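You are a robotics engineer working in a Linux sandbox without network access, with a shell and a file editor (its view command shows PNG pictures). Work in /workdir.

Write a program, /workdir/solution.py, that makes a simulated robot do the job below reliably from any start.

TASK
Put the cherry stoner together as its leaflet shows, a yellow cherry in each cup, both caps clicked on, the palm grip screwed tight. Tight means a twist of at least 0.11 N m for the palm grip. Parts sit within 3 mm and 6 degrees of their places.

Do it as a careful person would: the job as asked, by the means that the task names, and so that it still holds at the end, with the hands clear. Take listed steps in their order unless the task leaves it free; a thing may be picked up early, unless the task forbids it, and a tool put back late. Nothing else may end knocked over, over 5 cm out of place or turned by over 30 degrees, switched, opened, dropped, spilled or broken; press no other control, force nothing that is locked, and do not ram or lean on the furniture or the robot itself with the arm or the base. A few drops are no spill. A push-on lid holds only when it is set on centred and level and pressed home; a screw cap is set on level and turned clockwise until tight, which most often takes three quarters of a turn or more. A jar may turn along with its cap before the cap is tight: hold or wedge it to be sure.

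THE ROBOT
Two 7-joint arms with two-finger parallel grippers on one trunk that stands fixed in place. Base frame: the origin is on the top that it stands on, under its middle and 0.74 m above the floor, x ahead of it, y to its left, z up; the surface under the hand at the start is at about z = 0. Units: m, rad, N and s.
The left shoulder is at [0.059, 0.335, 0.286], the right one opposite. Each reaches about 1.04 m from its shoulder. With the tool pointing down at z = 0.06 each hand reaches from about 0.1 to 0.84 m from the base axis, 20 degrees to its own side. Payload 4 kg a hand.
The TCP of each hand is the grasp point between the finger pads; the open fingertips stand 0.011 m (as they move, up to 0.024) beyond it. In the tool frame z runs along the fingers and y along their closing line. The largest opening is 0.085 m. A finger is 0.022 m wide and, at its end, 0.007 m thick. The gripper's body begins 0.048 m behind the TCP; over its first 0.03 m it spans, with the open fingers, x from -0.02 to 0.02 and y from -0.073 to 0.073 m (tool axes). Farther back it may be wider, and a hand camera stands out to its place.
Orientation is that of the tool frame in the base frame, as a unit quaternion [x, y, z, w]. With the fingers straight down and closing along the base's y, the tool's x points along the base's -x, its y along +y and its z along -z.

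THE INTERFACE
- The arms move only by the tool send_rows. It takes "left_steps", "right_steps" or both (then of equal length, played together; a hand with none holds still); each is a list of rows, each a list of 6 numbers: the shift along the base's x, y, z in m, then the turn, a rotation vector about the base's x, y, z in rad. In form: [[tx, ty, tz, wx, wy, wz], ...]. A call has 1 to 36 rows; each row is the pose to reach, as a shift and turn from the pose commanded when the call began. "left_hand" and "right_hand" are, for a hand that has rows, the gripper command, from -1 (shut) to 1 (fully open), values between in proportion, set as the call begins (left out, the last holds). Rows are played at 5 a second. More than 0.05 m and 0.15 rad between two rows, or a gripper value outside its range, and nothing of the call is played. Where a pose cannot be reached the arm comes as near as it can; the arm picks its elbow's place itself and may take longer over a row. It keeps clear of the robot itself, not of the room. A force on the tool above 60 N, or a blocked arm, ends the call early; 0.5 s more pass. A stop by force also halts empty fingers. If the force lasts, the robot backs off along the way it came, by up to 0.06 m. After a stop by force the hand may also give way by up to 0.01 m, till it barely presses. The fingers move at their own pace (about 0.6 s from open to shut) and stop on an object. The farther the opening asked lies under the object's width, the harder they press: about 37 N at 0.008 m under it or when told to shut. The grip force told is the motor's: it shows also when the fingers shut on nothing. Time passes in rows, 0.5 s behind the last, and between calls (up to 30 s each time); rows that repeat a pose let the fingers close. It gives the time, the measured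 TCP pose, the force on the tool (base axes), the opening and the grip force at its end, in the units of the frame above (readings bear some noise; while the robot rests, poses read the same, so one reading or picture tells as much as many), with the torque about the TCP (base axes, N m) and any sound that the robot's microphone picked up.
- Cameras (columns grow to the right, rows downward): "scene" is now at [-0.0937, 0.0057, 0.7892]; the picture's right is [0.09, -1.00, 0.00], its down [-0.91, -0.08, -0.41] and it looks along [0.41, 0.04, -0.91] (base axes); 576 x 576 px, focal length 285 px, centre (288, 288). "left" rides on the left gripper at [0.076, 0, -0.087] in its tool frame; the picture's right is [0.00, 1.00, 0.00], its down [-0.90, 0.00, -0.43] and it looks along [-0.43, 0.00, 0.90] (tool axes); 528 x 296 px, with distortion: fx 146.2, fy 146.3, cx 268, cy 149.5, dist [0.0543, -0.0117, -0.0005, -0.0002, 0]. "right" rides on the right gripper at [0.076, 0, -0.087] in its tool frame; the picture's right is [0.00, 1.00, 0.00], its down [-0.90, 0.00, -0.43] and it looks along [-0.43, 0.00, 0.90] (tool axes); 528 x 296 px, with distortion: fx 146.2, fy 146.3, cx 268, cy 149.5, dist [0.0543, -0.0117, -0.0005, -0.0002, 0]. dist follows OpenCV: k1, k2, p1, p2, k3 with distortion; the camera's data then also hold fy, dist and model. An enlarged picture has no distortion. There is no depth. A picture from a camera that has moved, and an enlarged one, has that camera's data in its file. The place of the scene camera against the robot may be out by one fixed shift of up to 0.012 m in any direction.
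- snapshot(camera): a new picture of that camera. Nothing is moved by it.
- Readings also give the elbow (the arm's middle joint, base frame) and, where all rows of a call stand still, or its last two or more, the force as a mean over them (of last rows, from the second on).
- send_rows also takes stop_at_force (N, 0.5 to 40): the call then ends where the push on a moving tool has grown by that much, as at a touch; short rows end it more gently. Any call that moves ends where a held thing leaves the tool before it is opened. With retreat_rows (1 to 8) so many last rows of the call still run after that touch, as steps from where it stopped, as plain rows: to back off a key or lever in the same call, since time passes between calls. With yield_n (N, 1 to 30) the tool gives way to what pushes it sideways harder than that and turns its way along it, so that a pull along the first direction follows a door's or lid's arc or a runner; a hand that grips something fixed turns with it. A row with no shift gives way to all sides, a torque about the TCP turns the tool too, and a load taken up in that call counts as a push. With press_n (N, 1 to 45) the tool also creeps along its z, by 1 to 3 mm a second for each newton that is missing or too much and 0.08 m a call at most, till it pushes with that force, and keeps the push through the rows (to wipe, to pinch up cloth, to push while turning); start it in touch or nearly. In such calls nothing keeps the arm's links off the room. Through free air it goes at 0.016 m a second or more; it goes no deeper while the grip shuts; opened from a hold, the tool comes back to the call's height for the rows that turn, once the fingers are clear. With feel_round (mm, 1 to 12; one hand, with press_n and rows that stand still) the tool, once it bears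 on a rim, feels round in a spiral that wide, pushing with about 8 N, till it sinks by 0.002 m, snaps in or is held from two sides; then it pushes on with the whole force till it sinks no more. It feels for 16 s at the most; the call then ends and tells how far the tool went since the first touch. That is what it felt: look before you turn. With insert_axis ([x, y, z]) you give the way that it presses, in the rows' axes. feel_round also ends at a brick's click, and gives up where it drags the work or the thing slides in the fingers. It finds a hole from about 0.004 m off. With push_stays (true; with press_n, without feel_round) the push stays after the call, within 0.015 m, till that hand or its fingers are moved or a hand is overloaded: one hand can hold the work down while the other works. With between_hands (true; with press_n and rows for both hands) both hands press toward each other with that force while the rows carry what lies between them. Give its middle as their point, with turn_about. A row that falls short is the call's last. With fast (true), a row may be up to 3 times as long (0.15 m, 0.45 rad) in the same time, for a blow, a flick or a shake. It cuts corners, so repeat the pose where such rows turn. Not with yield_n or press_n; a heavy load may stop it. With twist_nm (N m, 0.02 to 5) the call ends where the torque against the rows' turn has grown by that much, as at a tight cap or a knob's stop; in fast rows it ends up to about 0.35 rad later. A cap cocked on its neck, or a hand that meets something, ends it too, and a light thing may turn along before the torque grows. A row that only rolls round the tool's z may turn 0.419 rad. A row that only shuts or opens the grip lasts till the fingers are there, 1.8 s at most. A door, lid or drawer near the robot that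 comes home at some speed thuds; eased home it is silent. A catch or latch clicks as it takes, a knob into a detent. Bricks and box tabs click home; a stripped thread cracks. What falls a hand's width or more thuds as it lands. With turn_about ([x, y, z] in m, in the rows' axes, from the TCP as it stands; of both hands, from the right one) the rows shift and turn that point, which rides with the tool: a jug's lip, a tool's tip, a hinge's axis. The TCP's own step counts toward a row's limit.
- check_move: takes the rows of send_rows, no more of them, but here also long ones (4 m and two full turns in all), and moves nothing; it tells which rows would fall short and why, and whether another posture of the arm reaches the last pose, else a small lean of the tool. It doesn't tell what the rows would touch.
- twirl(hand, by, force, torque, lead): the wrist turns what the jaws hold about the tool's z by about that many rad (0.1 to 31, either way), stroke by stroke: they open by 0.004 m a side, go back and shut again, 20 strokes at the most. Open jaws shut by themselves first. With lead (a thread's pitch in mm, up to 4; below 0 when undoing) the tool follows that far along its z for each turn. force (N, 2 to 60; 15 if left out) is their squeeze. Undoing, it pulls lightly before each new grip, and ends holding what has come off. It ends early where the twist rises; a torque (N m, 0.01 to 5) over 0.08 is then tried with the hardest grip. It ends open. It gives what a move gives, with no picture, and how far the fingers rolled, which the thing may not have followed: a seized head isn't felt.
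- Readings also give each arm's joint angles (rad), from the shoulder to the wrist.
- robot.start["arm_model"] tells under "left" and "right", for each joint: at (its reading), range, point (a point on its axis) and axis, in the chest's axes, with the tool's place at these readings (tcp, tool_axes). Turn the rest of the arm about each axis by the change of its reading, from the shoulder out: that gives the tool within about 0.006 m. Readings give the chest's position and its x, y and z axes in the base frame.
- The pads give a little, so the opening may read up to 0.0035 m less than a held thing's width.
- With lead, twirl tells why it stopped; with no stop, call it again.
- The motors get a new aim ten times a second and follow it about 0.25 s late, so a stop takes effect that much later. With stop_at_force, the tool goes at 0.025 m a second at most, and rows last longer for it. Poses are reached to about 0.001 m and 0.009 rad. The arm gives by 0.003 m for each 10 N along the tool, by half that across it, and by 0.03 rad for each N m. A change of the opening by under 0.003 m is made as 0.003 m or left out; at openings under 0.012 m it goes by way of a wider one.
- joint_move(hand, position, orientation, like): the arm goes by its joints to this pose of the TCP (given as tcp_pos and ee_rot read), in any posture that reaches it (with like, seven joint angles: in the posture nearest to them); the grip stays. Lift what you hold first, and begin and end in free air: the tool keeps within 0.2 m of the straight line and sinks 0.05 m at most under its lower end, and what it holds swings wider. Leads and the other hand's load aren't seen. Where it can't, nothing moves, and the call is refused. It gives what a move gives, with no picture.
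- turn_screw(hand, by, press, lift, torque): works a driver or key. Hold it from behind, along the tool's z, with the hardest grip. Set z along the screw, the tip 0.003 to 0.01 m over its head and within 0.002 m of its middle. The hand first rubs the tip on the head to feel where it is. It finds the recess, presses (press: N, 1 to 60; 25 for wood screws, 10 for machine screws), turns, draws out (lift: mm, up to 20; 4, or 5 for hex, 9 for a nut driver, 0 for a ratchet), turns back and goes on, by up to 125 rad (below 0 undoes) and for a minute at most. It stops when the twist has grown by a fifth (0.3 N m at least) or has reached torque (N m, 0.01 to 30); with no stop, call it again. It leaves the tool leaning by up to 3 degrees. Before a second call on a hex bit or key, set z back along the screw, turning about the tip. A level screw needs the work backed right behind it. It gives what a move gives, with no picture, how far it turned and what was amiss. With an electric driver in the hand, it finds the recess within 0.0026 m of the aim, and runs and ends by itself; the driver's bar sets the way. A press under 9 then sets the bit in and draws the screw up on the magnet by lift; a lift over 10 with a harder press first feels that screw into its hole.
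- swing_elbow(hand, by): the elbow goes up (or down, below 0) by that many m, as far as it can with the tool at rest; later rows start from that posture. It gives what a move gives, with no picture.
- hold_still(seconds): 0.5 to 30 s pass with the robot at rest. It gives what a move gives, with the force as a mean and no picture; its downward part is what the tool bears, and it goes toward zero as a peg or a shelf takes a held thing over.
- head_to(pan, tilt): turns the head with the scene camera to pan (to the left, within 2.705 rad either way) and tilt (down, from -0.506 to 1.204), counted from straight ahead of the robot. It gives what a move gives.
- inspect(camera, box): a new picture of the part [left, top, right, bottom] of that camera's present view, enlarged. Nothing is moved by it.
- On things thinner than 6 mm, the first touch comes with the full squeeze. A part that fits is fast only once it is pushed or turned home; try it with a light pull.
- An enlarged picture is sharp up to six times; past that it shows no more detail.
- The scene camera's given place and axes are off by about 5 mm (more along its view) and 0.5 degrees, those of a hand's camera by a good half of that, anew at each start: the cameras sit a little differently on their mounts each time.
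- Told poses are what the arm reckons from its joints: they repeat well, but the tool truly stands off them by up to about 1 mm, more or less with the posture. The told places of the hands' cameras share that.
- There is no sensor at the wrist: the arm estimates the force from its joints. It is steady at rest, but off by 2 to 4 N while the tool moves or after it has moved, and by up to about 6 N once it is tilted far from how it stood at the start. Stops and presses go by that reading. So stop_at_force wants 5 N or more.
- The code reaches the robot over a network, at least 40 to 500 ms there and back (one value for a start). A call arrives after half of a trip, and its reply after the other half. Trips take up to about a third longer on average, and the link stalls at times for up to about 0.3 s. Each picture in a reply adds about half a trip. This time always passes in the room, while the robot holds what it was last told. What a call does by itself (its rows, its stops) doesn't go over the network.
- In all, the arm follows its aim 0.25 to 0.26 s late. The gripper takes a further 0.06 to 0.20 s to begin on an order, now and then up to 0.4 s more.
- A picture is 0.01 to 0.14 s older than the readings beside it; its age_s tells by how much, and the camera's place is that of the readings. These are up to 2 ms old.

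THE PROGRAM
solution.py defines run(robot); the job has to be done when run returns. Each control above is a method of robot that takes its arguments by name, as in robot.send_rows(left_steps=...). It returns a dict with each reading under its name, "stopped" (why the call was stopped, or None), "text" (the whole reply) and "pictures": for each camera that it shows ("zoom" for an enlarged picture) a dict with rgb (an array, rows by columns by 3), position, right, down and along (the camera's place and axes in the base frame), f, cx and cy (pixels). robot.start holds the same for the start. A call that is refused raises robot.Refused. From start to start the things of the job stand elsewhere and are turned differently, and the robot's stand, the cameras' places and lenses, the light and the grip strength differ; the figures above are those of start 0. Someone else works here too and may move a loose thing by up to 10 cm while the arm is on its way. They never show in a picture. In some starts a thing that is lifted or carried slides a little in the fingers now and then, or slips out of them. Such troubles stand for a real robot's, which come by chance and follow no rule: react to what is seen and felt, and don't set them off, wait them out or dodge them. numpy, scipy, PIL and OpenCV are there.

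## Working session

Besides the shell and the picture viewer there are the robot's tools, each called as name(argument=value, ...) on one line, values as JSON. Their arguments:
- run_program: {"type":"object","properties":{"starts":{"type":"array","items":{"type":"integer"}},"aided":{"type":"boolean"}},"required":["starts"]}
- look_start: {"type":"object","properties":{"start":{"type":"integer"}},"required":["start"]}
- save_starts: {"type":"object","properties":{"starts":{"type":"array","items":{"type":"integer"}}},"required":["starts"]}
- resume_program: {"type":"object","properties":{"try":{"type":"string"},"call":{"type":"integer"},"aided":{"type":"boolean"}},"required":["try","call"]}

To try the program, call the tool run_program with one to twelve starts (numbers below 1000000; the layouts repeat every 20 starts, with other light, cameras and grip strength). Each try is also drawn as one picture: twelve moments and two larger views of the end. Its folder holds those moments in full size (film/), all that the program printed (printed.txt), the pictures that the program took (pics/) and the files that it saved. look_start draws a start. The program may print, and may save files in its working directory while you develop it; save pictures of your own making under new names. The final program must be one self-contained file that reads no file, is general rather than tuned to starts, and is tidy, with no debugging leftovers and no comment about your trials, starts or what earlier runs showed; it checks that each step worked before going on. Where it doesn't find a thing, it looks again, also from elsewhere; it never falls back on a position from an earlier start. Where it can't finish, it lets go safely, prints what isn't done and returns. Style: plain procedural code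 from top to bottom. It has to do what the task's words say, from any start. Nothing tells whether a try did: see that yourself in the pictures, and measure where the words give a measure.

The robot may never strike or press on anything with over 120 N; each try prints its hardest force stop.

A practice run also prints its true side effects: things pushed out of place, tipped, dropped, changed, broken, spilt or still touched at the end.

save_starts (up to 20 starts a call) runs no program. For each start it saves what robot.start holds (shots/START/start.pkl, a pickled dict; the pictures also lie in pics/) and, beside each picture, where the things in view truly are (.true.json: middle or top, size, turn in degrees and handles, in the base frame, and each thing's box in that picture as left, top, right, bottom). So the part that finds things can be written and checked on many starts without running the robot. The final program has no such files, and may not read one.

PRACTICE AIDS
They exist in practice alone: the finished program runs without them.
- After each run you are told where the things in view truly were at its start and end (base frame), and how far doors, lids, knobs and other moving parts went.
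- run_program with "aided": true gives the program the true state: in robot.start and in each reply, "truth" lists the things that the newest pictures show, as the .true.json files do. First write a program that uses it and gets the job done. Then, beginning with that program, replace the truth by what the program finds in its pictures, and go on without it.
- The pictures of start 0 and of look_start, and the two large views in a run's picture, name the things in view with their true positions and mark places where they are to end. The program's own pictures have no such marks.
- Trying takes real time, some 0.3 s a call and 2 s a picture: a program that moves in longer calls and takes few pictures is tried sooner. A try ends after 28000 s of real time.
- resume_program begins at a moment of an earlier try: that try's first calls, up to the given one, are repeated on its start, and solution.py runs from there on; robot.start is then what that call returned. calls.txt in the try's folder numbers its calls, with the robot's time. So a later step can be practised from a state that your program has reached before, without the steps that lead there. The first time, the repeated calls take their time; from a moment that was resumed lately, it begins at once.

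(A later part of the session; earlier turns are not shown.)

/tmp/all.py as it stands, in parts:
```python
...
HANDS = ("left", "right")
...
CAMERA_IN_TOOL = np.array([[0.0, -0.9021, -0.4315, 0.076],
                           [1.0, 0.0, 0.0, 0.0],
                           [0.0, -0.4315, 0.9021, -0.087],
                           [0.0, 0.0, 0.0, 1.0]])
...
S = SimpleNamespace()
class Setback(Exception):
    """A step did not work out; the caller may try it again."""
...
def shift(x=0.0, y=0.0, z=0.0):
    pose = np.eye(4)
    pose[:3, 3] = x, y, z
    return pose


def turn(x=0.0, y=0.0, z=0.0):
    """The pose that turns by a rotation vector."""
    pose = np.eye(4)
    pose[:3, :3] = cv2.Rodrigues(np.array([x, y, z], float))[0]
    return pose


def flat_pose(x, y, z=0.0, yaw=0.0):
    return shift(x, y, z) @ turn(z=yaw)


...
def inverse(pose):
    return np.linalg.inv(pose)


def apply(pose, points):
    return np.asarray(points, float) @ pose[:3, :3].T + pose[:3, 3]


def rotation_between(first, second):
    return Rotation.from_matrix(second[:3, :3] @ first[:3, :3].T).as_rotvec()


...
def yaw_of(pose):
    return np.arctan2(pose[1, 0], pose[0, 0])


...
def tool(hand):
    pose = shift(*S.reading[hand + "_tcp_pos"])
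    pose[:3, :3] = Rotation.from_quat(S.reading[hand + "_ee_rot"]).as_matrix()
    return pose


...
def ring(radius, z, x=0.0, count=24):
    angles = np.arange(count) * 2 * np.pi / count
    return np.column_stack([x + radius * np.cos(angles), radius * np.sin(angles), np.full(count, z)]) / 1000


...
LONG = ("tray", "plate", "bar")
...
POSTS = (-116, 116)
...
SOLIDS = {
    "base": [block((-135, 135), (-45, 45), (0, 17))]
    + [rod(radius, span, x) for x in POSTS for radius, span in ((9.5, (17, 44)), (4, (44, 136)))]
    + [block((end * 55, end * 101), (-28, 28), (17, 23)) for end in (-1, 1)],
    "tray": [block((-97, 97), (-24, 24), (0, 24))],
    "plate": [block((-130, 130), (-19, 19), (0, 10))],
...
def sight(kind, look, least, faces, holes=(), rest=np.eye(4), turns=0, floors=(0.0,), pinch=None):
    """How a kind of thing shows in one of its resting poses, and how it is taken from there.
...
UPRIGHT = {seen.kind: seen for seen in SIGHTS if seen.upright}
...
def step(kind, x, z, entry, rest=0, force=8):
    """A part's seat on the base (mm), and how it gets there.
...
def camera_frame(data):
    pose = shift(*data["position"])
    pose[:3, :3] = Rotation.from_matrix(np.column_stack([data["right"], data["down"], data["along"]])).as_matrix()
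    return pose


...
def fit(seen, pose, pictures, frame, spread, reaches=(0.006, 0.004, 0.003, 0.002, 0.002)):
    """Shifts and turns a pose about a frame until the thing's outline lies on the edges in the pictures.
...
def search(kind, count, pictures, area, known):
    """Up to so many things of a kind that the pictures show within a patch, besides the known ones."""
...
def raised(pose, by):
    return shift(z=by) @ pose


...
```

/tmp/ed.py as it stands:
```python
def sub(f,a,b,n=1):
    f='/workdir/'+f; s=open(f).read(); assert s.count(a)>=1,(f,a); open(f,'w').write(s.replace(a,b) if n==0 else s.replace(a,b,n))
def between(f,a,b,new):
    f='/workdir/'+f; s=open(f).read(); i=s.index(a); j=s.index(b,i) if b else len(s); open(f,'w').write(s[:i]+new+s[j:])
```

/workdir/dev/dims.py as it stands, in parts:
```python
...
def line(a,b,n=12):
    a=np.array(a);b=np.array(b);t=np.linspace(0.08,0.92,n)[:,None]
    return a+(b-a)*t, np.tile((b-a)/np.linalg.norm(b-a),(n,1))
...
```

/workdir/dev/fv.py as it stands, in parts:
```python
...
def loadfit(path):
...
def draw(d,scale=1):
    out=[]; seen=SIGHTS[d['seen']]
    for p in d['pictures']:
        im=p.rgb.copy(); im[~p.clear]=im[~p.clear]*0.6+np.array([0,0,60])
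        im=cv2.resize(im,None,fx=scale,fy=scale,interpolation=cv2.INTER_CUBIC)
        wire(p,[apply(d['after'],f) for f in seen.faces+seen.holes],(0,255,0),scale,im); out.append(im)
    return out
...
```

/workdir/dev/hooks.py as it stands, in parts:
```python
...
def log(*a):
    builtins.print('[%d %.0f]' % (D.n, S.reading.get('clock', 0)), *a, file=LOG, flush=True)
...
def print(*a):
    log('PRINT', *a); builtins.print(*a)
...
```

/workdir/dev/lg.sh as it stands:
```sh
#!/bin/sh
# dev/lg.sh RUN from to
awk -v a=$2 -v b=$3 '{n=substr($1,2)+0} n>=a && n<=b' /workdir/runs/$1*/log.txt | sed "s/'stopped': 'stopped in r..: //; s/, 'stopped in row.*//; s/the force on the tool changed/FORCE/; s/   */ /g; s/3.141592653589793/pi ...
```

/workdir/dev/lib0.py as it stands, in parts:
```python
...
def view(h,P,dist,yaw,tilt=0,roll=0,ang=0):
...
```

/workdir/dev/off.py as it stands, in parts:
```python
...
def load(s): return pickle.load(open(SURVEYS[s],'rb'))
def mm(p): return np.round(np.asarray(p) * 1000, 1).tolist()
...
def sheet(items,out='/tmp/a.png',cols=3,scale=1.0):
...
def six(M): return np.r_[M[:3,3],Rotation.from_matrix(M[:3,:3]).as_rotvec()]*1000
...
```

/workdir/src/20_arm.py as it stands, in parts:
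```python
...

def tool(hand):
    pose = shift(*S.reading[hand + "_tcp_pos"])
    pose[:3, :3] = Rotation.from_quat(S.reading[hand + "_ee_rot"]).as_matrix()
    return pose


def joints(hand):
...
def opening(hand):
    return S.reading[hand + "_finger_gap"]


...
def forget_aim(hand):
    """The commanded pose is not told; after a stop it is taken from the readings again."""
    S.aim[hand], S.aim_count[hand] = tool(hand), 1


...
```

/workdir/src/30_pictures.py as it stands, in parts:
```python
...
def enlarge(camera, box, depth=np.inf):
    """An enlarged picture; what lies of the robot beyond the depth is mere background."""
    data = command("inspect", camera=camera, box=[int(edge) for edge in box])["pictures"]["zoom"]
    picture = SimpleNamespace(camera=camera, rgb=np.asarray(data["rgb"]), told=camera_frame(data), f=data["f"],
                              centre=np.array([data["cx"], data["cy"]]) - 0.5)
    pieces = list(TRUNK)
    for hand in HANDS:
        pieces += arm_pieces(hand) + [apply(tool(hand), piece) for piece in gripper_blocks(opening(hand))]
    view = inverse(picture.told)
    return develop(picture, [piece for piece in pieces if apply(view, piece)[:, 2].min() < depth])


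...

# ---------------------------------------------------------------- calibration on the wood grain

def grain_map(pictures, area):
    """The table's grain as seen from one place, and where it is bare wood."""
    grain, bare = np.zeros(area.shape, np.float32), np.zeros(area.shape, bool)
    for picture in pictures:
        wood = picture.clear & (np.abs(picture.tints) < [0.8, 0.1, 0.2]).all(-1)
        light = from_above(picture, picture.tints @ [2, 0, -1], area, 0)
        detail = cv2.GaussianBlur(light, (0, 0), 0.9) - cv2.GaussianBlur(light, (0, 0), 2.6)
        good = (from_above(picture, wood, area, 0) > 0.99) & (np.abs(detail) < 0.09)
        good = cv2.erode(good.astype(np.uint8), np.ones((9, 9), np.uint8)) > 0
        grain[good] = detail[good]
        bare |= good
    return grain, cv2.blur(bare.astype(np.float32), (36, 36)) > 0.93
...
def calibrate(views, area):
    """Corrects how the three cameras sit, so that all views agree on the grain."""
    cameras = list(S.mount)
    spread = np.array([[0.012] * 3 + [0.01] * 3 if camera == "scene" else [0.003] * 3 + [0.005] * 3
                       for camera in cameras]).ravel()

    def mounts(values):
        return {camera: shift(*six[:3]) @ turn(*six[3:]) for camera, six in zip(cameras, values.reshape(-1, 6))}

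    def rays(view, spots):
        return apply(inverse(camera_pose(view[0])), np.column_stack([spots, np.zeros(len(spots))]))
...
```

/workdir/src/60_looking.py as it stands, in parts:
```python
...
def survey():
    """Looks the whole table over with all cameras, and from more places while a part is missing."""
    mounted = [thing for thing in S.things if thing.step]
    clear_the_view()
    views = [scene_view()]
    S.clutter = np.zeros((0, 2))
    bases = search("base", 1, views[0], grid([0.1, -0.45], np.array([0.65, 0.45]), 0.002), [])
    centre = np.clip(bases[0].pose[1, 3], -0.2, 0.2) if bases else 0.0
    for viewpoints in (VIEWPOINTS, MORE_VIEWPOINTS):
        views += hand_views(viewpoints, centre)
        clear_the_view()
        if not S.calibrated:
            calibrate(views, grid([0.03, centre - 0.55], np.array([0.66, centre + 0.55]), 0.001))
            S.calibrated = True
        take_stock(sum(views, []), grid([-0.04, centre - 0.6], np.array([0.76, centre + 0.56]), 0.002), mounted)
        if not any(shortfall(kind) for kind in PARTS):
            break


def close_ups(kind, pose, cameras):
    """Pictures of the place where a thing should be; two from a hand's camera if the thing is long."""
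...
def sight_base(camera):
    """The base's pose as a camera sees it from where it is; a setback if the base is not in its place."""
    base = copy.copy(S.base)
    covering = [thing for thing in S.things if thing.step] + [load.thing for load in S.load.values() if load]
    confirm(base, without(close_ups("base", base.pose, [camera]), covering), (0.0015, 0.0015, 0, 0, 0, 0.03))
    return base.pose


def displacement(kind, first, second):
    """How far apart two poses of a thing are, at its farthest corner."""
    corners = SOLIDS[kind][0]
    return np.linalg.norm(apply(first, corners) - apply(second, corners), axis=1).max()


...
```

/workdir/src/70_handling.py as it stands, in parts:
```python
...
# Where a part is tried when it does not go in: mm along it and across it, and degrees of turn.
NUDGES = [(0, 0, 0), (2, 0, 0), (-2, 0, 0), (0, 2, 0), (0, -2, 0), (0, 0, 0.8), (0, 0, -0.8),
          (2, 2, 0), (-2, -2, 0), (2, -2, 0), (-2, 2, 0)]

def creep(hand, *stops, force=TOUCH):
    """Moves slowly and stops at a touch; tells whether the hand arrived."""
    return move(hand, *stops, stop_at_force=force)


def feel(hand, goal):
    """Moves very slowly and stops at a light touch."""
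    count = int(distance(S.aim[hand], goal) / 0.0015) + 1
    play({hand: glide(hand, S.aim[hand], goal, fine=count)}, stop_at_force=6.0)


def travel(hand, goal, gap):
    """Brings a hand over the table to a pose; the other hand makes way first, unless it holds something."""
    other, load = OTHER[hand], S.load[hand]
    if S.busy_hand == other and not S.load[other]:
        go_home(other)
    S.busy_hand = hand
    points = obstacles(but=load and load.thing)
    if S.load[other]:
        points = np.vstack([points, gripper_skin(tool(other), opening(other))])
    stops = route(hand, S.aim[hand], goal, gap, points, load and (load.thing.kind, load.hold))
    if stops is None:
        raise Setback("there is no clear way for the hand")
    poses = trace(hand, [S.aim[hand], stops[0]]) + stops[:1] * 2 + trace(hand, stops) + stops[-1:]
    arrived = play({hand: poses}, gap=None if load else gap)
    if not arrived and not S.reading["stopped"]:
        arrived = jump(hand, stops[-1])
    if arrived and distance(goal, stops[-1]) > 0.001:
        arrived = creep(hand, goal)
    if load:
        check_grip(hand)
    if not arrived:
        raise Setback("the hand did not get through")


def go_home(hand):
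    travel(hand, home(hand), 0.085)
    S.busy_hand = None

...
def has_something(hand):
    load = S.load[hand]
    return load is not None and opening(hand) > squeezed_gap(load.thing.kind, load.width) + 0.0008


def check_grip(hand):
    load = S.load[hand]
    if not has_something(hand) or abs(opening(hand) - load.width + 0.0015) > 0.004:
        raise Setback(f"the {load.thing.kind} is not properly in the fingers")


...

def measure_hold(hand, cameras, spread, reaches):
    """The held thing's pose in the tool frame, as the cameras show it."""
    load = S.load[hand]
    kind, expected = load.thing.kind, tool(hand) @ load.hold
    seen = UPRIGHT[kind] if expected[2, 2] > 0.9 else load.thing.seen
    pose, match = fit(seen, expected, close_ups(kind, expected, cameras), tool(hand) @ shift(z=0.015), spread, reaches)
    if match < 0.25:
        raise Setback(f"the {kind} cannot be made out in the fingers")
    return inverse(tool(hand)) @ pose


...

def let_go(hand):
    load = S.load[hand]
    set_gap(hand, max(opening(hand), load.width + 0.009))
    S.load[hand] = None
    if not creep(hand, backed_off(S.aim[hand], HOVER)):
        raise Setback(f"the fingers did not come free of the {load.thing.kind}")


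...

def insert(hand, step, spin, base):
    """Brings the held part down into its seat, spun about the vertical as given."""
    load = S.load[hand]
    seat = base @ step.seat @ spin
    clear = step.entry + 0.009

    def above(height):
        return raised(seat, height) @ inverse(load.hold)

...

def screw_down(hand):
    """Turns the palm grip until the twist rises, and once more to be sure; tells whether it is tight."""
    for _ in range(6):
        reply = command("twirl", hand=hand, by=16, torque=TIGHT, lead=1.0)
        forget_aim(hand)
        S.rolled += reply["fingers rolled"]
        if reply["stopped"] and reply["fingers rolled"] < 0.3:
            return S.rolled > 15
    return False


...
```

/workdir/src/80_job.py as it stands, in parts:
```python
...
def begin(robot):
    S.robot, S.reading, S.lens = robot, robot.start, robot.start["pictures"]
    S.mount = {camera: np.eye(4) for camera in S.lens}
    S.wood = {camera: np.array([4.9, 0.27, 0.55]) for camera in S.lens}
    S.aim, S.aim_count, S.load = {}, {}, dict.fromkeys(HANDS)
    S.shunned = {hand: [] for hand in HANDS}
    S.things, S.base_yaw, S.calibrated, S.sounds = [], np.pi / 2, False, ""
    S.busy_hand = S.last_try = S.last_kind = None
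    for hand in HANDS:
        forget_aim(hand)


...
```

```bash
cd /workdir && cat > /tmp/t2.py <<'E'
__name__='x'
exec(open('/workdir/dev/off.py').read())
R=pickle.load(open('/tmp/tc_60.pkl','rb'))
for T,C in R['left'][::3]:
    print(mm(T[:3,3]),'yaw %.0f lean %.0f'%(np.degrees(yaw_of(T)),np.degrees(np.arccos(-T[2,2]))),((C[:3,3]-apply(T,CAMERA_IN_TOOL[:3,3]))*1000).round(1))
import pickle
for f in sorted(glob.glob('shots/*/start.pkl'),key=lambda f:int(f.split('/')[1]))[:20]:
    st=pickle.load(open(f,'rb')); o=[]
    for h in HANDS:
        S.reading=st; o.append(six(inverse(tool(h))@camera_frame(st['pictures'][h])@inverse(CAMERA_IN_TOOL)).round(1))
    print(f.split('/')[1],*o)
E
python3 /tmp/t2.py
```

```text
[357.0, -21.7, 186.9] yaw -90 lean 0 [ 0.  -2.3  0.1]
[355.8, -22.6, 186.4] yaw -90 lean 0 [-0.4 -1.8 -0.6]
[533.1, 284.4, 25.6] yaw -135 lean 24 [-1.9 -2.3  0.5]
[355.2, 3.7, 105.7] yaw -90 lean 24 [-0.2 -2.9  0.9]
[270.2, -135.4, 40.2] yaw -120 lean 0 [-1.2 -2.3 -0.1]
[421.8, 172.5, 29.1] yaw -0 lean 0 [ 1.2 -0.7  0.4]
[356.5, -68.7, 152.3] yaw -75 lean 0 [ 0.3 -2.4 -0.5]
[387.7, 295.1, 29.4] yaw -0 lean 0 [ 1.  -0.8  0.1]
[271.4, -174.0, 126.3] yaw 45 lean 0 [1.  0.6 0.5]
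[356.2, -136.5, 217.7] yaw 0 lean 0 [ 0.9 -0.4 -0.1]
[355.5, -137.0, 182.5] yaw 0 lean 0 [ 1.3 -0.9  0.1]
[281.9, -333.2, 56.4] yaw -90 lean 12 [-0.4 -2.6  0.6]
[354.7, 95.5, 217.7] yaw 15 lean 12 [ 1.  -0.1 -0.1]
[352.9, 95.1, 201.7] yaw 15 lean 12 [ 1.4 -0.5  0.3]
[356.9, 95.5, 182.9] yaw 15 lean 12 [ 1.2 -0.3  0.2]
[141.2, -29.7, 29.3] yaw 0 lean nan [ 1.  -0.7  0.4]
[356.5, 96.5, 202.3] yaw 0 lean 0 [ 1.2 -0.9 -0.1]
[147.5, -150.0, 38.0] yaw 15 lean 0 [ 1.3 -0.   0.3]
[357.6, -19.6, 210.5] yaw 0 lean 0 [ 0.8 -1.2 -0.1]
0 [ 0.1 -0.8 -0.7  1.4 -0.   0.4] [ 0.2 -0.1  1.1  1.  -0.  -0.7]
1 [ 0.9  1.2 -0.9 -0.1  1.8 -0.9] [ 0.9 -0.4  1.1 -0.3  0.1 -1. ]
2 [ 0.1 -0.9 -0.5  0.5  1.  -1.3] [ 0.1  0.5  1.1  1.2  2.1 -2.4]
3 [-0.1  0.6 -0.8 -1.6  1.9 -0.8] [ 0.9  0.1  0.8 -1.1  2.8 -1. ]
4 [-0.6  0.3 -0.7  0.3  0.7 -0.9] [ 0.7  0.2  1.   0.6 -0.3  0.4]
5 [-0.7  0.1 -0.9  0.8  1.5  2.2] [0.7 0.  1.  0.4 0.8 1.4]
6 [ 1.4 -0.7 -1.  -0.8  1.7 -0.9] [ 0.1 -0.1  1.2 -1.   1.1 -1.3]
7 [ 0.4  1.1 -1.2  0.4  0.1 -0.8] [ 0.7 -0.3  1.   0.8 -0.9  0.3]
8 [ 0.4  0.9 -0.7 -0.3  0.1 -0. ] [ 0.5 -0.3  0.7  0.5  0.3  0.4]
9 [ 1.4  1.  -0.9  0.2  2.   0.4] [ 0.7 -0.4  1.2 -0.5  2.   0.8]
10 [ 1.2  0.7 -0.2 -0.7  1.6  0. ] [ 0.5 -0.2  0.5 -1.3  0.9  1.3]
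11 [ 1.4 -0.4 -1.1  0.8  2.4  0.3] [ 0.  -0.4  1.   1.5  1.1 -0.1]
12 [ 0.1 -1.1 -1.1  0.8  0.2  0. ] [ 0.3  0.3  0.9 -0.   1.2  0.7]
13 [ 1.6 -0.3 -0.8  0.2  0.9  0.3] [ 0.3 -0.3  1.3 -0.   2.1  1.1]
14 [ 1.   0.7 -0.5  1.9  0.3 -0.1] [ 1.8 -0.5  1.5  1.5  1.3 -0.9]
15 [-0.9 -0.1 -1.   1.6  2.4 -0.3] [ 0.8  0.2  0.9  1.4  1.1 -0.5]
16 [-0.2  1.  -0.6 -1.5  2.9 -1.4] [ 0.7  0.2  1.  -2.1  2.   0.2]
17 [ 0.4  1.1 -1.   0.5  1.7  0.8] [ 0.5 -0.4  1.1 -1.   2.  -0.1]
18 [-0.7 -0.8 -0.8 -1.7  3.1 -1. ] [ 0.3  0.5  1.5 -0.7  3.  -0.5]
19 [ 0.6  1.1 -0.9  2.1  3.9 -0.9] [ 0.8 -0.4  1.4  0.3  2.4 -0.7]/tmp/t2.py:5: RuntimeWarning: invalid value encountered in arccos
  print(mm(T[:3,3]),'yaw %.0f lean %.0f'%(np.degrees(yaw_of(T)),np.degrees(np.arccos(-T[2,2]))),((C[:3,3]-apply(T,CAMERA_IN_TOOL[:3,3]))*1000).round(1))
```

```bash
cd /workdir && cat > dev/aim.py <<'E'
__name__='x'
exec(open('/workdir/dev/fv.py').read())
CAM=CAMERA_IN_TOOL@shift(0,0,0); CAM=shift(0.0003,0,0)@CAM; CAM[:3,:3]=turn(y=0.0014)[:3,:3]@CAM[:3,:3]
TIPS=sight('base','grey',0,[ring(2.6,136,x) for x in POSTS])
for s in map(int,sys.argv[1:]):
  run=glob.glob('runs/023_start%d'%s)[0]
  L=open(run+'/log.txt').read().split('\n'); kind=None; st=None
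  for l in L:
    m=re.search(r'WORK (\w+)',l)
    if m: kind=m.group(1); st=0
    if kind not in('plate','bar'): continue
    m=re.match(r'\[(\d+) .*confirm base.*\(2 pics',l)
    if m and st==0:
        d=loadfit('%s/fit%04d.pkl'%(run,int(m.group(1)))); st=1; hand=d['pictures'][0].camera
        T=d['pictures'][0].told@inverse(CAM); base=d['after']
        frame=base@shift(z=0.136)
        pose,match=fit(TIPS,base,d['pictures'],frame,(0.001,0.001,0.001,0,0,0.008),(0.002,0.0015,0.0015))
        D=inverse(T)@pose@shift(z=0.136); B=inverse(T)@frame
        txt='%d %s %s tips-base %s yaw %.1f m%.2f'%(s,kind,hand[0],np.round((D-B)[:3,3]*1000,1),1000*(T[:3,:3].T@rotation_between(base,pose))[2],match)
    m=re.match(r'\[(\d+) .* load .*%s match'%kind,l)
    if m and st==1:
        d=loadfit('%s/fit%04d.pkl'%(run,int(m.group(1))))
        pics=[p for p in d['pictures'] if p.camera==hand]
        if not pics: continue
        st=2; T=pics[0].told@inverse(CAM)
        exp=T@inverse(d['tools'][hand])@d['after']; H=inverse(T)@exp; 
        c=apply(H,SOLIDS[kind][0].mean(0)); H=shift(y=-c[1])@H; yaw=np.arctan(H[1,0]/H[0,0]); H=turn(z=-yaw)@H; exp=T@H
        pose,match=fit(UPRIGHT[kind],exp,pics,T@shift(z=0.015),(0.002,0.002,0.002,0,0,0.02),(0.003,0.002,0.002))
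        H2=inverse(T)@pose
        print(txt,'| hold',np.round((apply(H2,SOLIDS[kind][0].mean(0))-apply(H,SOLIDS[kind][0].mean(0)))*1000,1),'yaw %.1f m%.2f'%(1000*rotation_between(H,H2)[2],match))
E
python3 dev/aim.py $(seq 60 71)
```

```text
60 plate r tips-base [0.2 0.1 0.3] yaw -0.9 m0.38 | hold [-0.1 -0.3 -0.7] yaw 2.4 m0.96
60 bar r tips-base [-0.   0.4  0.4] yaw 0.2 m0.49 | hold [-0.2 -0.2 -0.3] yaw 1.2 m0.56
61 plate r tips-base [0.2 0.2 0.2] yaw -1.6 m0.40 | hold [-0.6  0.1 -1.1] yaw -4.2 m0.86
61 bar r tips-base [-0.   0.5  0.4] yaw -0.7 m0.54 | hold [ 0.2 -0.6 -1.2] yaw -9.4 m0.73
62 plate l tips-base [-0.2 -0.6  0.1] yaw -0.0 m0.55 | hold [-0.2 -0.   1. ] yaw -0.8 m0.92
62 bar r tips-base [-0.1  0.3  0.2] yaw 0.4 m0.52 | hold [ 0.  -1.7 -1.4] yaw 1.3 m0.74
63 plate r tips-base [0.  0.1 0. ] yaw -1.1 m0.39 | hold [-0.2  0.1 -0.9] yaw -0.3 m0.97
63 bar r tips-base [0.  0.1 0. ] yaw -0.8 m0.36 | hold [-0.  -1.2 -2.1] yaw -1.2 m0.76
64 plate r tips-base [0.2 0.3 0. ] yaw 0.5 m0.55 | hold [ 1.1 -0.2 -1.1] yaw -1.0 m0.86
64 bar r tips-base [0.1 0.1 0.1] yaw -0.8 m0.44 | hold [ 0.5 -0.3 -0.5] yaw 6.4 m0.55
65 plate r tips-base [-0.4  0.4  0.1] yaw 3.3 m0.44 | hold [ 0.2 -0.1 -1.1] yaw -3.5 m0.96
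65 bar l tips-base [-0.1 -0.3 -0.1] yaw 2.1 m0.35 | hold [-0.1  0.4  0.1] yaw -7.2 m0.74
66 plate r tips-base [-0.7  0.1  0.1] yaw 0.9 m0.50 | hold [-0.1  0.1 -1. ] yaw 0.5 m0.93
66 bar l tips-base [ 0. -0.  0.] yaw 0.3 m0.36 | hold [ 0.  -0.3  0.5] yaw -1.8 m0.51
67 plate r tips-base [ 0.3  0.2 -0.1] yaw 1.1 m0.50 | hold [ 0.5  0.1 -1.6] yaw -3.6 m0.97
67 bar l tips-base [-0.1 -0.3 -0.2] yaw 1.9 m0.37 | hold [-0.   0.4  0.5] yaw -1.5 m0.87
68 plate r tips-base [0.1 0.3 0.1] yaw -1.9 m0.45 | hold [ 0.6 -0.1 -0.9] yaw 2.8 m0.96
68 bar r tips-base [0.1 0.4 0.1] yaw -2.6 m0.45 | hold [ 0.   0.1 -0.3] yaw -1.1 m0.60
69 plate l tips-base [-0.4 -0.2  0.1] yaw -1.6 m0.50 | hold [0.5 0.1 0.9] yaw -2.3 m0.93
69 bar l tips-base [-0.2 -0.2 -0.3] yaw 1.9 m0.36 | hold [ 0.  -0.   0.4] yaw -3.8 m0.71
70 plate r tips-base [ 0.   0.2 -0. ] yaw 1.7 m0.50 | hold [ 0.3 -0.3 -0.9] yaw 5.7 m0.97
70 bar l tips-base [-0.2 -0.3 -0.2] yaw 1.9 m0.35 | hold [-0.  -0.1 -0.3] yaw 0.4 m0.65
71 plate l tips-base [ 0.  -0.3  0. ] yaw 2.2 m0.44 | hold [-0.8  0.2  0.3] yaw -0.5 m0.88
71 bar r tips-base [0.3 0.2 0.3] yaw -1.5 m0.47 | hold [-0.  -1.4 -2.2] yaw -1.0 m0.73
```

```bash
cd /workdir && sh dev/lg.sh 023_start63 48 58 190 | grep -v stock; echo; sh dev/lg.sh 023_start63 390 398 190; echo;  sh dev/lg.sh 023_start66 213 223 190; echo; sh dev/lg.sh 023_start69 181 191 190
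```

```text
[48 28] rows left 17 hand=1.0 -> [445.1, 600.2, 329.6] gap 85.1 F [-2.5, -3.4, 1.2] 
[48 28] rows right 17 hand=1.0 -> [444.8, -600.4, 329.6] gap 85.1 F [0.5, 1.1, -0.7] 
[48 28] calibrate (np.float64(0.2043162689955358), 1491) 3.7s
[48 28] WORK tray [0.0, 0.0, 17.0]
[49 63] rows left 22 hand=0.55 -> [358.3, -21.1, 186.4] gap 66.2 F [-0.7, -0.3, 0.6] 
[51 63] confirm base match 0.94 moved [1.2, 1.1, 0.0] turned [0.0, 0.0, 0.1] (2 pics to #42)
[51 63] plan tray left cost 0.37 (0, 0, 0) gap 66.0 from [480.1, 284.1, 0.0] to [358.4, -20.7, 43.7]
[52 67] rows left 12 hand=0.55 -> [480.0, 284.7, 160.2] gap 66.2 F [-1.2, -2.2, 2.2] 
[53 70] rows left 2 stop=8.0 -> [480.1, 284.0, 96.6] gap 66.2 F [-1.1, -2.1, 2.3] 
[55 70] confirm tray match 0.93 moved [-0.3, 0.3, -0.9] turned [0, 0, 0] (2 pics to #44)
[56 74] rows left 3 stop=8.0 -> [479.5, 284.4, 26.6] gap 66.2 F [-1.3, -0.2, 0.6] 
[58 74] confirm FAILED tray match 0.01 moved [-0.2, 0.1, 0.1] turned [0.0, 0, -0.5] (2 pics to #46)
[58 74] PRINT Setback: the tray is not where it was.

[390 569] confirm cap match 0.72 moved [1.6, 0.3, 0.1] turned [0, 0, 0] (1 pics to #223)
[391 573] rows left 3 stop=8.0 -> [218.7, -226.9, 30.1] gap 36.3 F [-0.6, 0.1, 1.0] 
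[392 573] confirm cap match 0.74 moved [-0.1, 0.1, -0.2] turned [0, 0, 0.0] (1 pics to #224)
[393 574] rows left 1 hand=-1.0 -> [218.7, -226.7, 29.9] gap 17.8 F [-0.6, 0.1, 1.0] 
[394 574] grip cap match 0.64 moved [-0.2, 0.2, 0] turned [0.0, 0, 0] (1 pics to #225)
[395 578] rows left 2 stop=15 -> [218.5, -226.2, 100.1] gap 17.8 F [-2.9, -2.6, -0.1] 
[396 584] rows left 27 -> [357.9, 95.3, 203.1] gap 14.8 F [0.1, -2.3, -1.2] 
[398 584] look_at_load FAILED cap match 0.10 moved [-0.1, 0, 3.5] turned [0.0, 0.0, 0] (2 pics to #227)
[398 584] PRINT Setback: the cap cannot be made out in the fingers.

[214 422] in_place True cherry match 0.69 moved [0.2, 0.5, 0.2] turned [0, 0.0, 0] (2 pics to #115)
[214 422] WORK cherry [80.0, 0.0, 51.0]
[214 422] plan cherry left cost 1.30 (0, -35, 0) gap 42.0 from [119.0, 481.6, 0.0] to [357.9, 257.9, 81.5]
[215 429] rows left 24 hand=-0.01 -> [132.0, 530.1, 190.2] gap 42.5 F [-0.3, -0.6, 2.3] 
[216 434] rows left 3 stop=8.0 -> [132.2, 529.8, 84.6] gap 42.5 F [-0.7, 0.5, 1.4] 
[217 434] confirm cherry match 0.71 moved [-1.0, -0.9, 0.1] turned [0.0, 0.0, 0.0] (1 pics to #116)
[218 438] rows left 3 stop=8.0 -> [120.3, 490.0, 28.0] gap 42.5 F [-0.2, 0.7, 2.0] 
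[219 438] confirm cherry match 0.55 moved [-0.3, -0.8, -0.3] turned [0.0, 0, 0] (1 pics to #117)
[220 441] rows left 1 hand=-0.55 -> [120.4, 490.2, 28.1] gap 22.4 F [-0.3, 0.6, 1.9] 
[222 442] rows left 1 hand=-0.22 -> [120.4, 490.2, 28.1] gap 33.3 F [-0.1, 0.7, 2.0] 
[223 446] rows left 2 stop=8.0 -> [131.3, 529.2, 85.4] gap 33.3 F [-0.4, 0.2, 1.6] 
[223 446] grip FAILED cherry match 0.22 moved [-0.6, -0.2, 0.2] turned [0, 0.0, 0] (1 pics to #118)
[223 446] PRINT Setback: the cherry cannot be made out in the fingers.

[181 318] in_place True cherry match 0.84 moved [0, -0.9, 0.7] turned [0.0, 0, 0] (2 pics to #103)
[181 318] WORK cherry [48.0, 0.0, 51.0]
[181 318] plan cherry left cost 1.17 (0, -35, 0) gap 42.0 from [275.8, 432.9, 0.0] to [357.0, 127.5, 81.5]
[182 326] rows right 24 hand=1.0 -> [444.8, -600.0, 329.5] gap 85.3 F [1.2, 1.1, -0.2] sw -0.11 
[183 332] rows left 24 hand=-0.01 -> [276.1, 482.7, 99.5] gap 42.5 F [3.0, -1.4, 1.4] 
[184 333] rows left 1 stop=8.0 -> [276.0, 483.2, 85.0] gap 42.5 F [1.2, -2.7, 0.9] 
[185 333] confirm cherry match 0.67 moved [1.0, -1.4, 0.3] turned [0, 0.0, 0.0] (1 pics to #104)
[186 337] rows left 3 stop=8.0 -> [276.4, 440.9, 27.5] gap 42.5 F [1.3, -1.3, 2.1] 
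[187 337] confirm cherry match 0.55 moved [0, -0.6, -0.2] turned [0, 0, 0.0] (1 pics to #105)
[188 339] rows left 1 hand=-0.55 -> [276.4, 441.3, 27.3] gap 22.3 F [1.2, -1.2, 2.3] 
[190 341] rows left 1 hand=-0.22 -> [276.4, 441.3, 27.3] gap 33.2 F [1.3, -1.1, 2.4] 
[191 344] rows left 2 stop=8.0 -> [276.6, 481.8, 85.0] gap 33.2 F [0.7, -3.5, -0.4] 
[191 344] grip FAILED cherry match 0.24 moved [-0.1, 0.2, -0.2] turned [0, 0.0, 0] (1 pics to #106)
[191 344] PRINT Setback: the cherry cannot be made out in the fingers.
```

```bash
cd /workdir && sh dev/lg.sh 023_start64 76 85 190 | grep -v stock; echo; sh dev/lg.sh 023_start64 255 275 190
```

```text
[76 126] rows left 22 hand=1.0 -> [444.4, 600.3, 330.3] gap 85.1 F [1.5, -0.5, -0.8] 
[77 131] rows right 20 hand=0.32 -> [356.8, -20.6, 184.5] gap 56.3 F [0.5, -0.7, 0.8] 
[79 131] confirm base match 0.93 moved [0.2, 0.2, 0.0] turned [0, 0.0, -0.1] (2 pics to #58)
[79 131] plan plate right cost 0.43 (0, 0, 0) gap 56.0 from [241.3, -26.6, 0] to [357.2, -20.7, 68.2]
[80 134] rows right 8 hand=0.32 -> [241.2, -27.0, 100.3] gap 56.0 F [0.4, -0.2, -0.5] 
[81 135] rows right 1 stop=8.0 -> [241.5, -26.8, 93.9] gap 56.0 F [0.4, -1.0, 0.1] 
[83 135] confirm plate match 0.98 moved [0.3, 0.1, 0.0] turned [0, 0.0, 0] (2 pics to #60)
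[84 140] rows right 3 stop=8.0 -> [241.8, -26.2, 29.6] gap 56.3 F [1.1, -1.6, 0.6] {FORCE '
[84 140] PRINT Setback: the fingers met something on their way to the plate.
[85 143] rows right 2 stop=8.0 -> [241.6, -26.7, 79.1] gap 56.3 F [0.6, -0.9, -1.4] 

[255 452] in_place True cherry match 0.80 moved [0.3, 0.2, 0.1] turned [0, 0.0, 0] (2 pics to #154)
[255 452] WORK cherry [80.0, 0.0, 51.0]
[255 452] plan cherry left cost 1.88 (0, -35, 0) gap 42.0 from [156.6, 125.3, 0] to [356.6, 60.1, 81.5]
[256 459] rows left 17 hand=-0.01 -> [204.5, 138.2, 174.8] gap 42.3 F [2.1, -1.4, -0.2] sw -0.18 
[257 463] rows left 2 stop=8.0 -> [204.8, 138.6, 84.3] gap 42.3 F [1.5, 0.6, 1.3] sw -0.23 
[258 463] confirm cherry match 0.81 moved [-1.0, 0.4, 0.2] turned [0, 0.0, 0.0] (1 pics to #155)
[259 467] rows left 3 stop=8.0 -> [164.9, 128.8, 27.7] gap 42.3 F [1.9, 0.8, 1.1] sw -0.20 
[260 467] confirm cherry match 0.82 moved [-1.2, -0.8, 0.5] turned [0, 0.0, 0.0] (1 pics to #156)
[261 469] rows left 1 hand=-0.55 -> [165.2, 128.9, 27.9] gap 22.4 F [1.0, 0.3, 0.5] sw -0.20 
[262 469] grip cherry match 0.56 moved [-1.0, -0.3, 0.8] turned [0, 0, 0] (1 pics to #157)
[263 473] rows left 2 stop=15 -> [189.7, 135.6, 89.6] gap 22.4 F [1.8, -0.2, 0.1] sw -0.21 
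[264 478] rows left 19 -> [356.5, 59.2, 190.0] gap 22.4 F [0.4, 1.4, -0.9] 
[265 481] rows left 2 stop=8.0 -> [357.0, 59.2, 131.4] gap 22.4 F [1.8, 1.7, 1.1] 
[265 481] load cherry match 
[267 481] confirm base match 0.97 moved [-0.2, -0.9, 0] turned [0, 0.0, 0.0] (2 pics to #159)
[268 484] rows left 2 stop=8.0 -> [356.3, 58.1, 102.2] gap 22.4 F [1.5, 1.0, 0.6] 
[268 484] load cherry match 
[268 484] feel to [356.7, 58.3, 83.4]
[269 487] rows left 13 stop=6.0 -> [356.7, 58.5, 83.6] gap 22.4 F [1.6, 1.0, 0.9] 
[270 488] rows left 1 stop=6 -> [356.6, 58.3, 82.5] gap 22.4 F [1.9, 0.3, -0.2] 
[271 490] rows left 1 hand=-0.22 -> [356.5, 58.3, 82.5] gap 33.3 F [1.8, 0.5, -0.2] 
[272 493] rows left 2 stop=8.0 -> [356.0, 58.5, 152.3] gap 33.3 F [0.2, 1.0, -1.3] 
[274 493] in_place False cherry match 0.28 moved [-0.2, 0.4, 0.6] turned [0, 0, 0] (2 pics to #161)
[274 493] PRINT Setback: the cherry is not in its seat.
[275 497] rows left 2 stop=8.0 -> [356.3, 58.4, 202.3] gap 33.3 F [1.4, 0.8, -0.5] 
```

```bash
cd /workdir && cat > /tmp/v3.py <<'E'
__name__='x'
exec(open('/workdir/dev/fv.py').read())
items=[]
for a in sys.argv[1:]:
    run,n=a.split(':'); d=loadfit(glob.glob('runs/'+run+'*')[0]+'/fit%04d.pkl'%int(n))
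    items+=[('%s %s %.2f'%(a,d['kind'],d['match']),cv2.resize(im,(396,222)) if im.shape[0]<im.shape[1] else cv2.resize(im,(222,222))) for im in draw(d)]
sheet(items,cols=3)
E
python3 /tmp/v3.py 023_start63:58 023_start63:398 023_start66:223 023_start69:191 023_start64:274 023_start64:83; sh dev/lg.sh 023_start64 86 150 190 | grep -v "rows.*hand=1.0" | cut -c1-150 | head -24
```

```text
[134 187] confirm base match 0.90 moved [-0.3, 0.1, -1.4] turned [0.0, 0, 0] (40 pics to #100)
[134 187] in_place True tray match 0.91 moved [-0.5, 0.4, 1.0] turned [0.0, 0, 0] (40 pics to #100)
[134 187] stock missing [] mounted 1 20.1s clutter 72 [('base', [356, -20, 0], 1.75), ('plate', [228, 58, 0], 1.81), ('leaflet', [554, -26, 0], 1.13),
[134 187] WORK plate [0.0, 0.0, 44.0]
[135 212] rows right 20 hand=0.32 -> [356.3, -20.5, 184.0] gap 56.3 F [0.4, -0.5, -0.3] 
[137 212] confirm base match 0.94 moved [0.3, 0.0, 0.0] turned [0, 0.0, -0.1] (2 pics to #102)
[137 212] plan plate right cost 0.49 (0, 0, 0) gap 56.0 from [228.9, 58.7, 0] to [356.9, -20.6, 68.2]
[138 216] rows right 8 hand=0.32 -> [228.5, 58.2, 99.4] gap 56.3 F [-0.6, -1.0, 0.6] 
[139 217] rows right 1 stop=8.0 -> [229.0, 58.6, 94.1] gap 56.0 F [0.5, -0.5, 0.7] 
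[141 217] confirm plate match 0.98 moved [0.2, 0.3, 0.3] turned [0, 0.0, 0.0] (2 pics to #104)
[142 221] rows right 3 stop=8.0 -> [228.6, 58.6, 24.2] gap 56.0 F [0.6, -0.7, 0.3] 
[144 221] confirm plate match 0.89 moved [-0.1, 0.2, 0.1] turned [0.0, 0.0, 0] (2 pics to #106)
[145 224] rows right 1 hand=-1.0 -> [228.8, 58.6, 24.5] gap 38.1 F [0.8, -1.0, 0.3] 
[146 228] rows right 2 stop=15 -> [229.0, 59.6, 94.2] gap 38.1 F [0.4, 0.3, -1.2] 
[147 230] rows right 9 -> [357.9, -20.7, 185.2] gap 38.1 F [0.0, 0.3, -1.1] 
[150 230] load plate match 0.78 moved [-0.6, -0.2, -0.2] turned [0.1, 0.0, 0] (3 pics to #109) 
```

View /tmp/a.png

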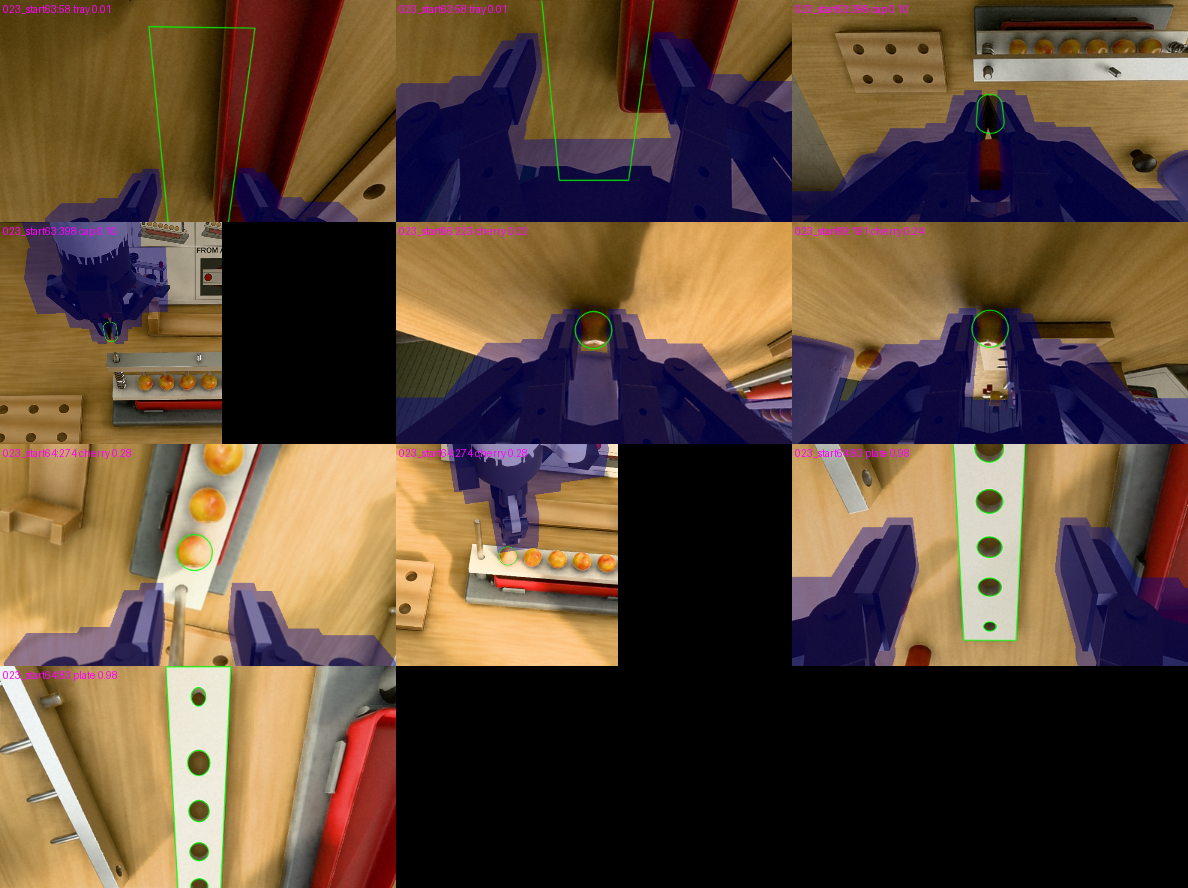

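```bash
cd /workdir && cp -r src /tmp/src_023 && cat /tmp/ed.py && cat > /tmp/e1.py <<'E'
exec(open('/tmp/ed.py').read())
sub('src/20_arm.py','''def tool(hand):
    pose = shift(*S.reading[hand + "_tcp_pos"])
    pose[:3, :3] = Rotation.from_quat(S.reading[hand + "_ee_rot"]).as_matrix()
    return pose
''','''def tool(hand):
    place, spin = S.reading_offset[hand]
    pose = shift(*place + S.reading[hand + "_tcp_pos"])
    pose[:3, :3] = (Rotation.from_rotvec(spin) * Rotation.from_quat(S.reading[hand + "_ee_rot"])).as_matrix()
    return pose
''')
sub('src/30_pictures.py','''                              centre=np.array([data["cx"], data["cy"]]) - 0.5)
''','''                              centre=np.array([data["cx"], data["cy"]]) - 0.5,
                              tool=tool(camera) if camera in HANDS else None)
''')
sub('src/30_pictures.py','''# ---------------------------------------------------------------- calibration on the wood grain
''','''# ---------------------------------------------------------------- calibration

def align_readings(hand, views):
    """Takes out the steady offset between a tool's readings and the told places of its camera."""
    slopes, gaps = [], []
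    for picture in (view[0] for view in views if view[0].camera == hand):
        pose = picture.told @ inverse(CAMERA_IN_TOOL)
        slopes.append(np.hstack([np.eye(3), pose[:3, :2]]))
        gaps.append(np.column_stack([pose[:3, 3] - picture.tool[:3, 3], rotation_between(picture.tool, pose)]))
    S.reading_offset[hand] = np.linalg.lstsq(np.vstack(slopes), np.vstack(gaps), rcond=None)[0][:3].T
    forget_aim(hand)

''')
sub('src/30_pictures.py','''    """Corrects how the three cameras sit, so that all views agree on the grain."""
''','''    """Corrects how the three cameras sit, so that all views agree on the grain of the table."""
''')
sub('src/60_looking.py','''        if not S.calibrated:
''','''        if not S.calibrated:
            for hand in HANDS:
                align_readings(hand, views)
''')
sub('src/80_job.py','''    S.aim, S.aim_count, S.load''','''    S.reading_offset = dict.fromkeys(HANDS, np.zeros((2, 3)))
    S.aim, S.aim_count, S.load''')
f='src/70_handling.py'
sub(f,'''NUDGES = [(0, 0, 0), (2, 0, 0), (-2, 0, 0), (0, 2, 0), (0, -2, 0), (0, 0, 0.8), (0, 0, -0.8),
          (2, 2, 0), (-2, -2, 0), (2, -2, 0), (-2, 2, 0)]''','''NUDGES = [(0, 0, 0), (0, 1.7, 0), (0, -1.7, 0), (0, 0, 0), (1.7, 0, 0), (-1.7, 0, 0), (0, 0, 0.7), (0, 0, -0.7),
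          (2, 2, 0), (-2, -2, 0), (2, -2, 0), (-2, 2, 0)]''')
sub(f,'''    try:
        check_grip(hand)
        if thing.kind not in LONG:
            S.load[hand].hold = measure_hold(hand, [hand], [0.002, 0.001, 0.0005, 0, 0, 0], (0.005, 0.003, 0.002, 0.002))
    except Setback:
        let_go(hand)
        raise
''','''    if not gripped(hand):
        let_go(hand)
        raise Setback(f"the fingers have missed the {thing.kind}")
    if thing.kind not in LONG:
        with suppress(Setback):
            S.load[hand].hold = measure_hold(hand, [hand], (0.002, 0.001, 0.0005, 0, 0, 0))
''')
sub(f,'''def check_grip(hand):
    load = S.load[hand]
    if not has_something(hand) or abs(opening(hand) - load.width + 0.0015) > 0.004:
        raise Setback(f"the {load.thing.kind} is not properly in the fingers")
''','''def gripped(hand):
    return has_something(hand) and abs(opening(hand) - S.load[hand].width + 0.0015) < 0.004


def check_grip(hand):
    if not gripped(hand):
        raise Setback(f"the {S.load[hand].thing.kind} has slipped")
''')
between(f,'def measure_hold','def let_go','''def measure_hold(hand, cameras, spread):
    """The held thing's pose in the tool frame, as the cameras show it; the spread's z is along the plumb line."""
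    load, frame = S.load[hand], tool(hand)
    kind, expected = load.thing.kind, frame @ load.hold
    seen = UPRIGHT[kind] if expected[2, 2] > 0.9 else load.thing.seen
    plumb = frame @ shift(z=0.015) @ turn(y=np.arctan2(-frame[2, 0], -frame[2, 2]))
    pictures = close_ups(kind, expected, cameras)
    pose, match = max((fit(seen, expected, pictures, plumb, spread, wide + (0.002, 0.002))
                       for wide in ((0.002,), (0.008, 0.006, 0.004, 0.003))), key=lambda result: result[1])
    if match < 0.25:
        raise Setback(f"the {kind} cannot be made out in the fingers")
    return inverse(frame) @ pose


def look_at_load(hand, touched=False):
    """Tells whether the held thing has slid in the fingers, or a long one swung after a touch, and notes how."""
    check_grip(hand)
    load = S.load[hand]
    kind, hold = load.thing.kind, load.hold
    if kind != "cherry":
        sideways, swing = 0.002 * (not load.thing.seen.upright), 0.05 * (touched and kind in LONG)
        hold = measure_hold(hand, [hand, "scene"], (sideways, 0.0005, 0.004, 0, swing, 0))
        hold[1, 3] = load.hold[1, 3]
    slid = displacement(kind, hold, load.hold) > 0.0035
    if slid:
        load.hold = hold
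    load.thing.pose = tool(hand) @ load.hold
    return slid


''')
between(f,'def insert','def screw_down','''def height_over(hand, seat):
    return (tool(hand) @ S.load[hand].hold)[2, 3] - seat[2, 3]


def holding_over(hand, seat, height):
    """The tool's pose that holds its load so high above a seat."""
    return raised(seat, height) @ inverse(S.load[hand].hold)


def goes_in(hand, step, seat):
    """Feels for the way into a seat and follows it; what slides down the posts has to be well on them, and level."""
    on_posts = step.entry > 0.02
    feel(hand, holding_over(hand, seat, max(step.entry - 0.01, step.rest)))
    if height_over(hand, seat) > step.entry - (0.008 if on_posts else 0.0025):
        return False
    if on_posts and step.kind in LONG and look_at_load(hand, touched=True):
        return False
    if height_over(hand, seat) > step.rest + 0.001:
        creep(hand, holding_over(hand, seat, step.rest), force=step.force)
    return height_over(hand, seat) < max(step.rest, 0) + 0.008


def back_out(hand, seat, height):
    """Lifts the held part off a seat and levels it on the way; it is let go if it is stuck."""
    for _ in range(4):
        look_at_load(hand, touched=True)
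        if creep(hand, holding_over(hand, seat, height), force=12):
            return
    let_go(hand)
    raise Setback("a part is stuck")


def insert(hand, step, spin, base):
    """Brings the held part down into its seat, spun about the vertical as given."""
    seat = base @ step.seat @ spin
    hover = max(step.entry + 0.025, 0.16 - seat[2, 3] if step.kind == "tray" else 0.05)
    clear = step.entry + 0.009
    S.last_try = hand, holding_over(hand, seat, 0)
    travel(hand, holding_over(hand, seat, hover), S.load[hand].width)
    look_at_load(hand)
    if step.kind in LONG:
        sight_base("scene")
    else:
        base = sight_base(hand)
    for tries, (x, y, yaw) in enumerate(NUDGES):
        seat = base @ step.seat @ spin @ flat_pose(x / 1000, y / 1000, 0, np.radians(yaw))
        if not creep(hand, holding_over(hand, seat, clear + 0.004), holding_over(hand, seat, clear)):
            raise Setback(f"the {step.kind} met something above its seat")
        if look_at_load(hand, touched=tries > 0):
            creep(hand, holding_over(hand, seat, clear))
        if goes_in(hand, step, seat):
            return
        back_out(hand, seat, clear + 0.004)
    raise Setback(f"the {step.kind} does not go into its seat")


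''')
E
python3 /tmp/e1.py && grep -n "check_grip\|measure_hold" src/*.py
```

```text
def sub(f,a,b,n=1):
    f='/workdir/'+f; s=open(f).read(); assert s.count(a)>=1,(f,a); open(f,'w').write(s.replace(a,b) if n==0 else s.replace(a,b,n))
def between(f,a,b,new):
    f='/workdir/'+f; s=open(f).read(); i=s.index(a); j=s.index(b,i) if b else len(s); open(f,'w').write(s[:i]+new+s[j:])
src/70_handling.py:41:        check_grip(hand)
src/70_handling.py:80:def check_grip(hand):
src/70_handling.py:108:            S.load[hand].hold = measure_hold(hand, [hand], (0.002, 0.001, 0.0005, 0, 0, 0))
src/70_handling.py:116:    check_grip(plan.hand)
src/70_handling.py:136:def measure_hold(hand, cameras, spread):
src/70_handling.py:152:    check_grip(hand)
src/70_handling.py:157:        hold = measure_hold(hand, [hand, "scene"], (sideways, 0.0005, 0.004, 0, swing, 0))
```

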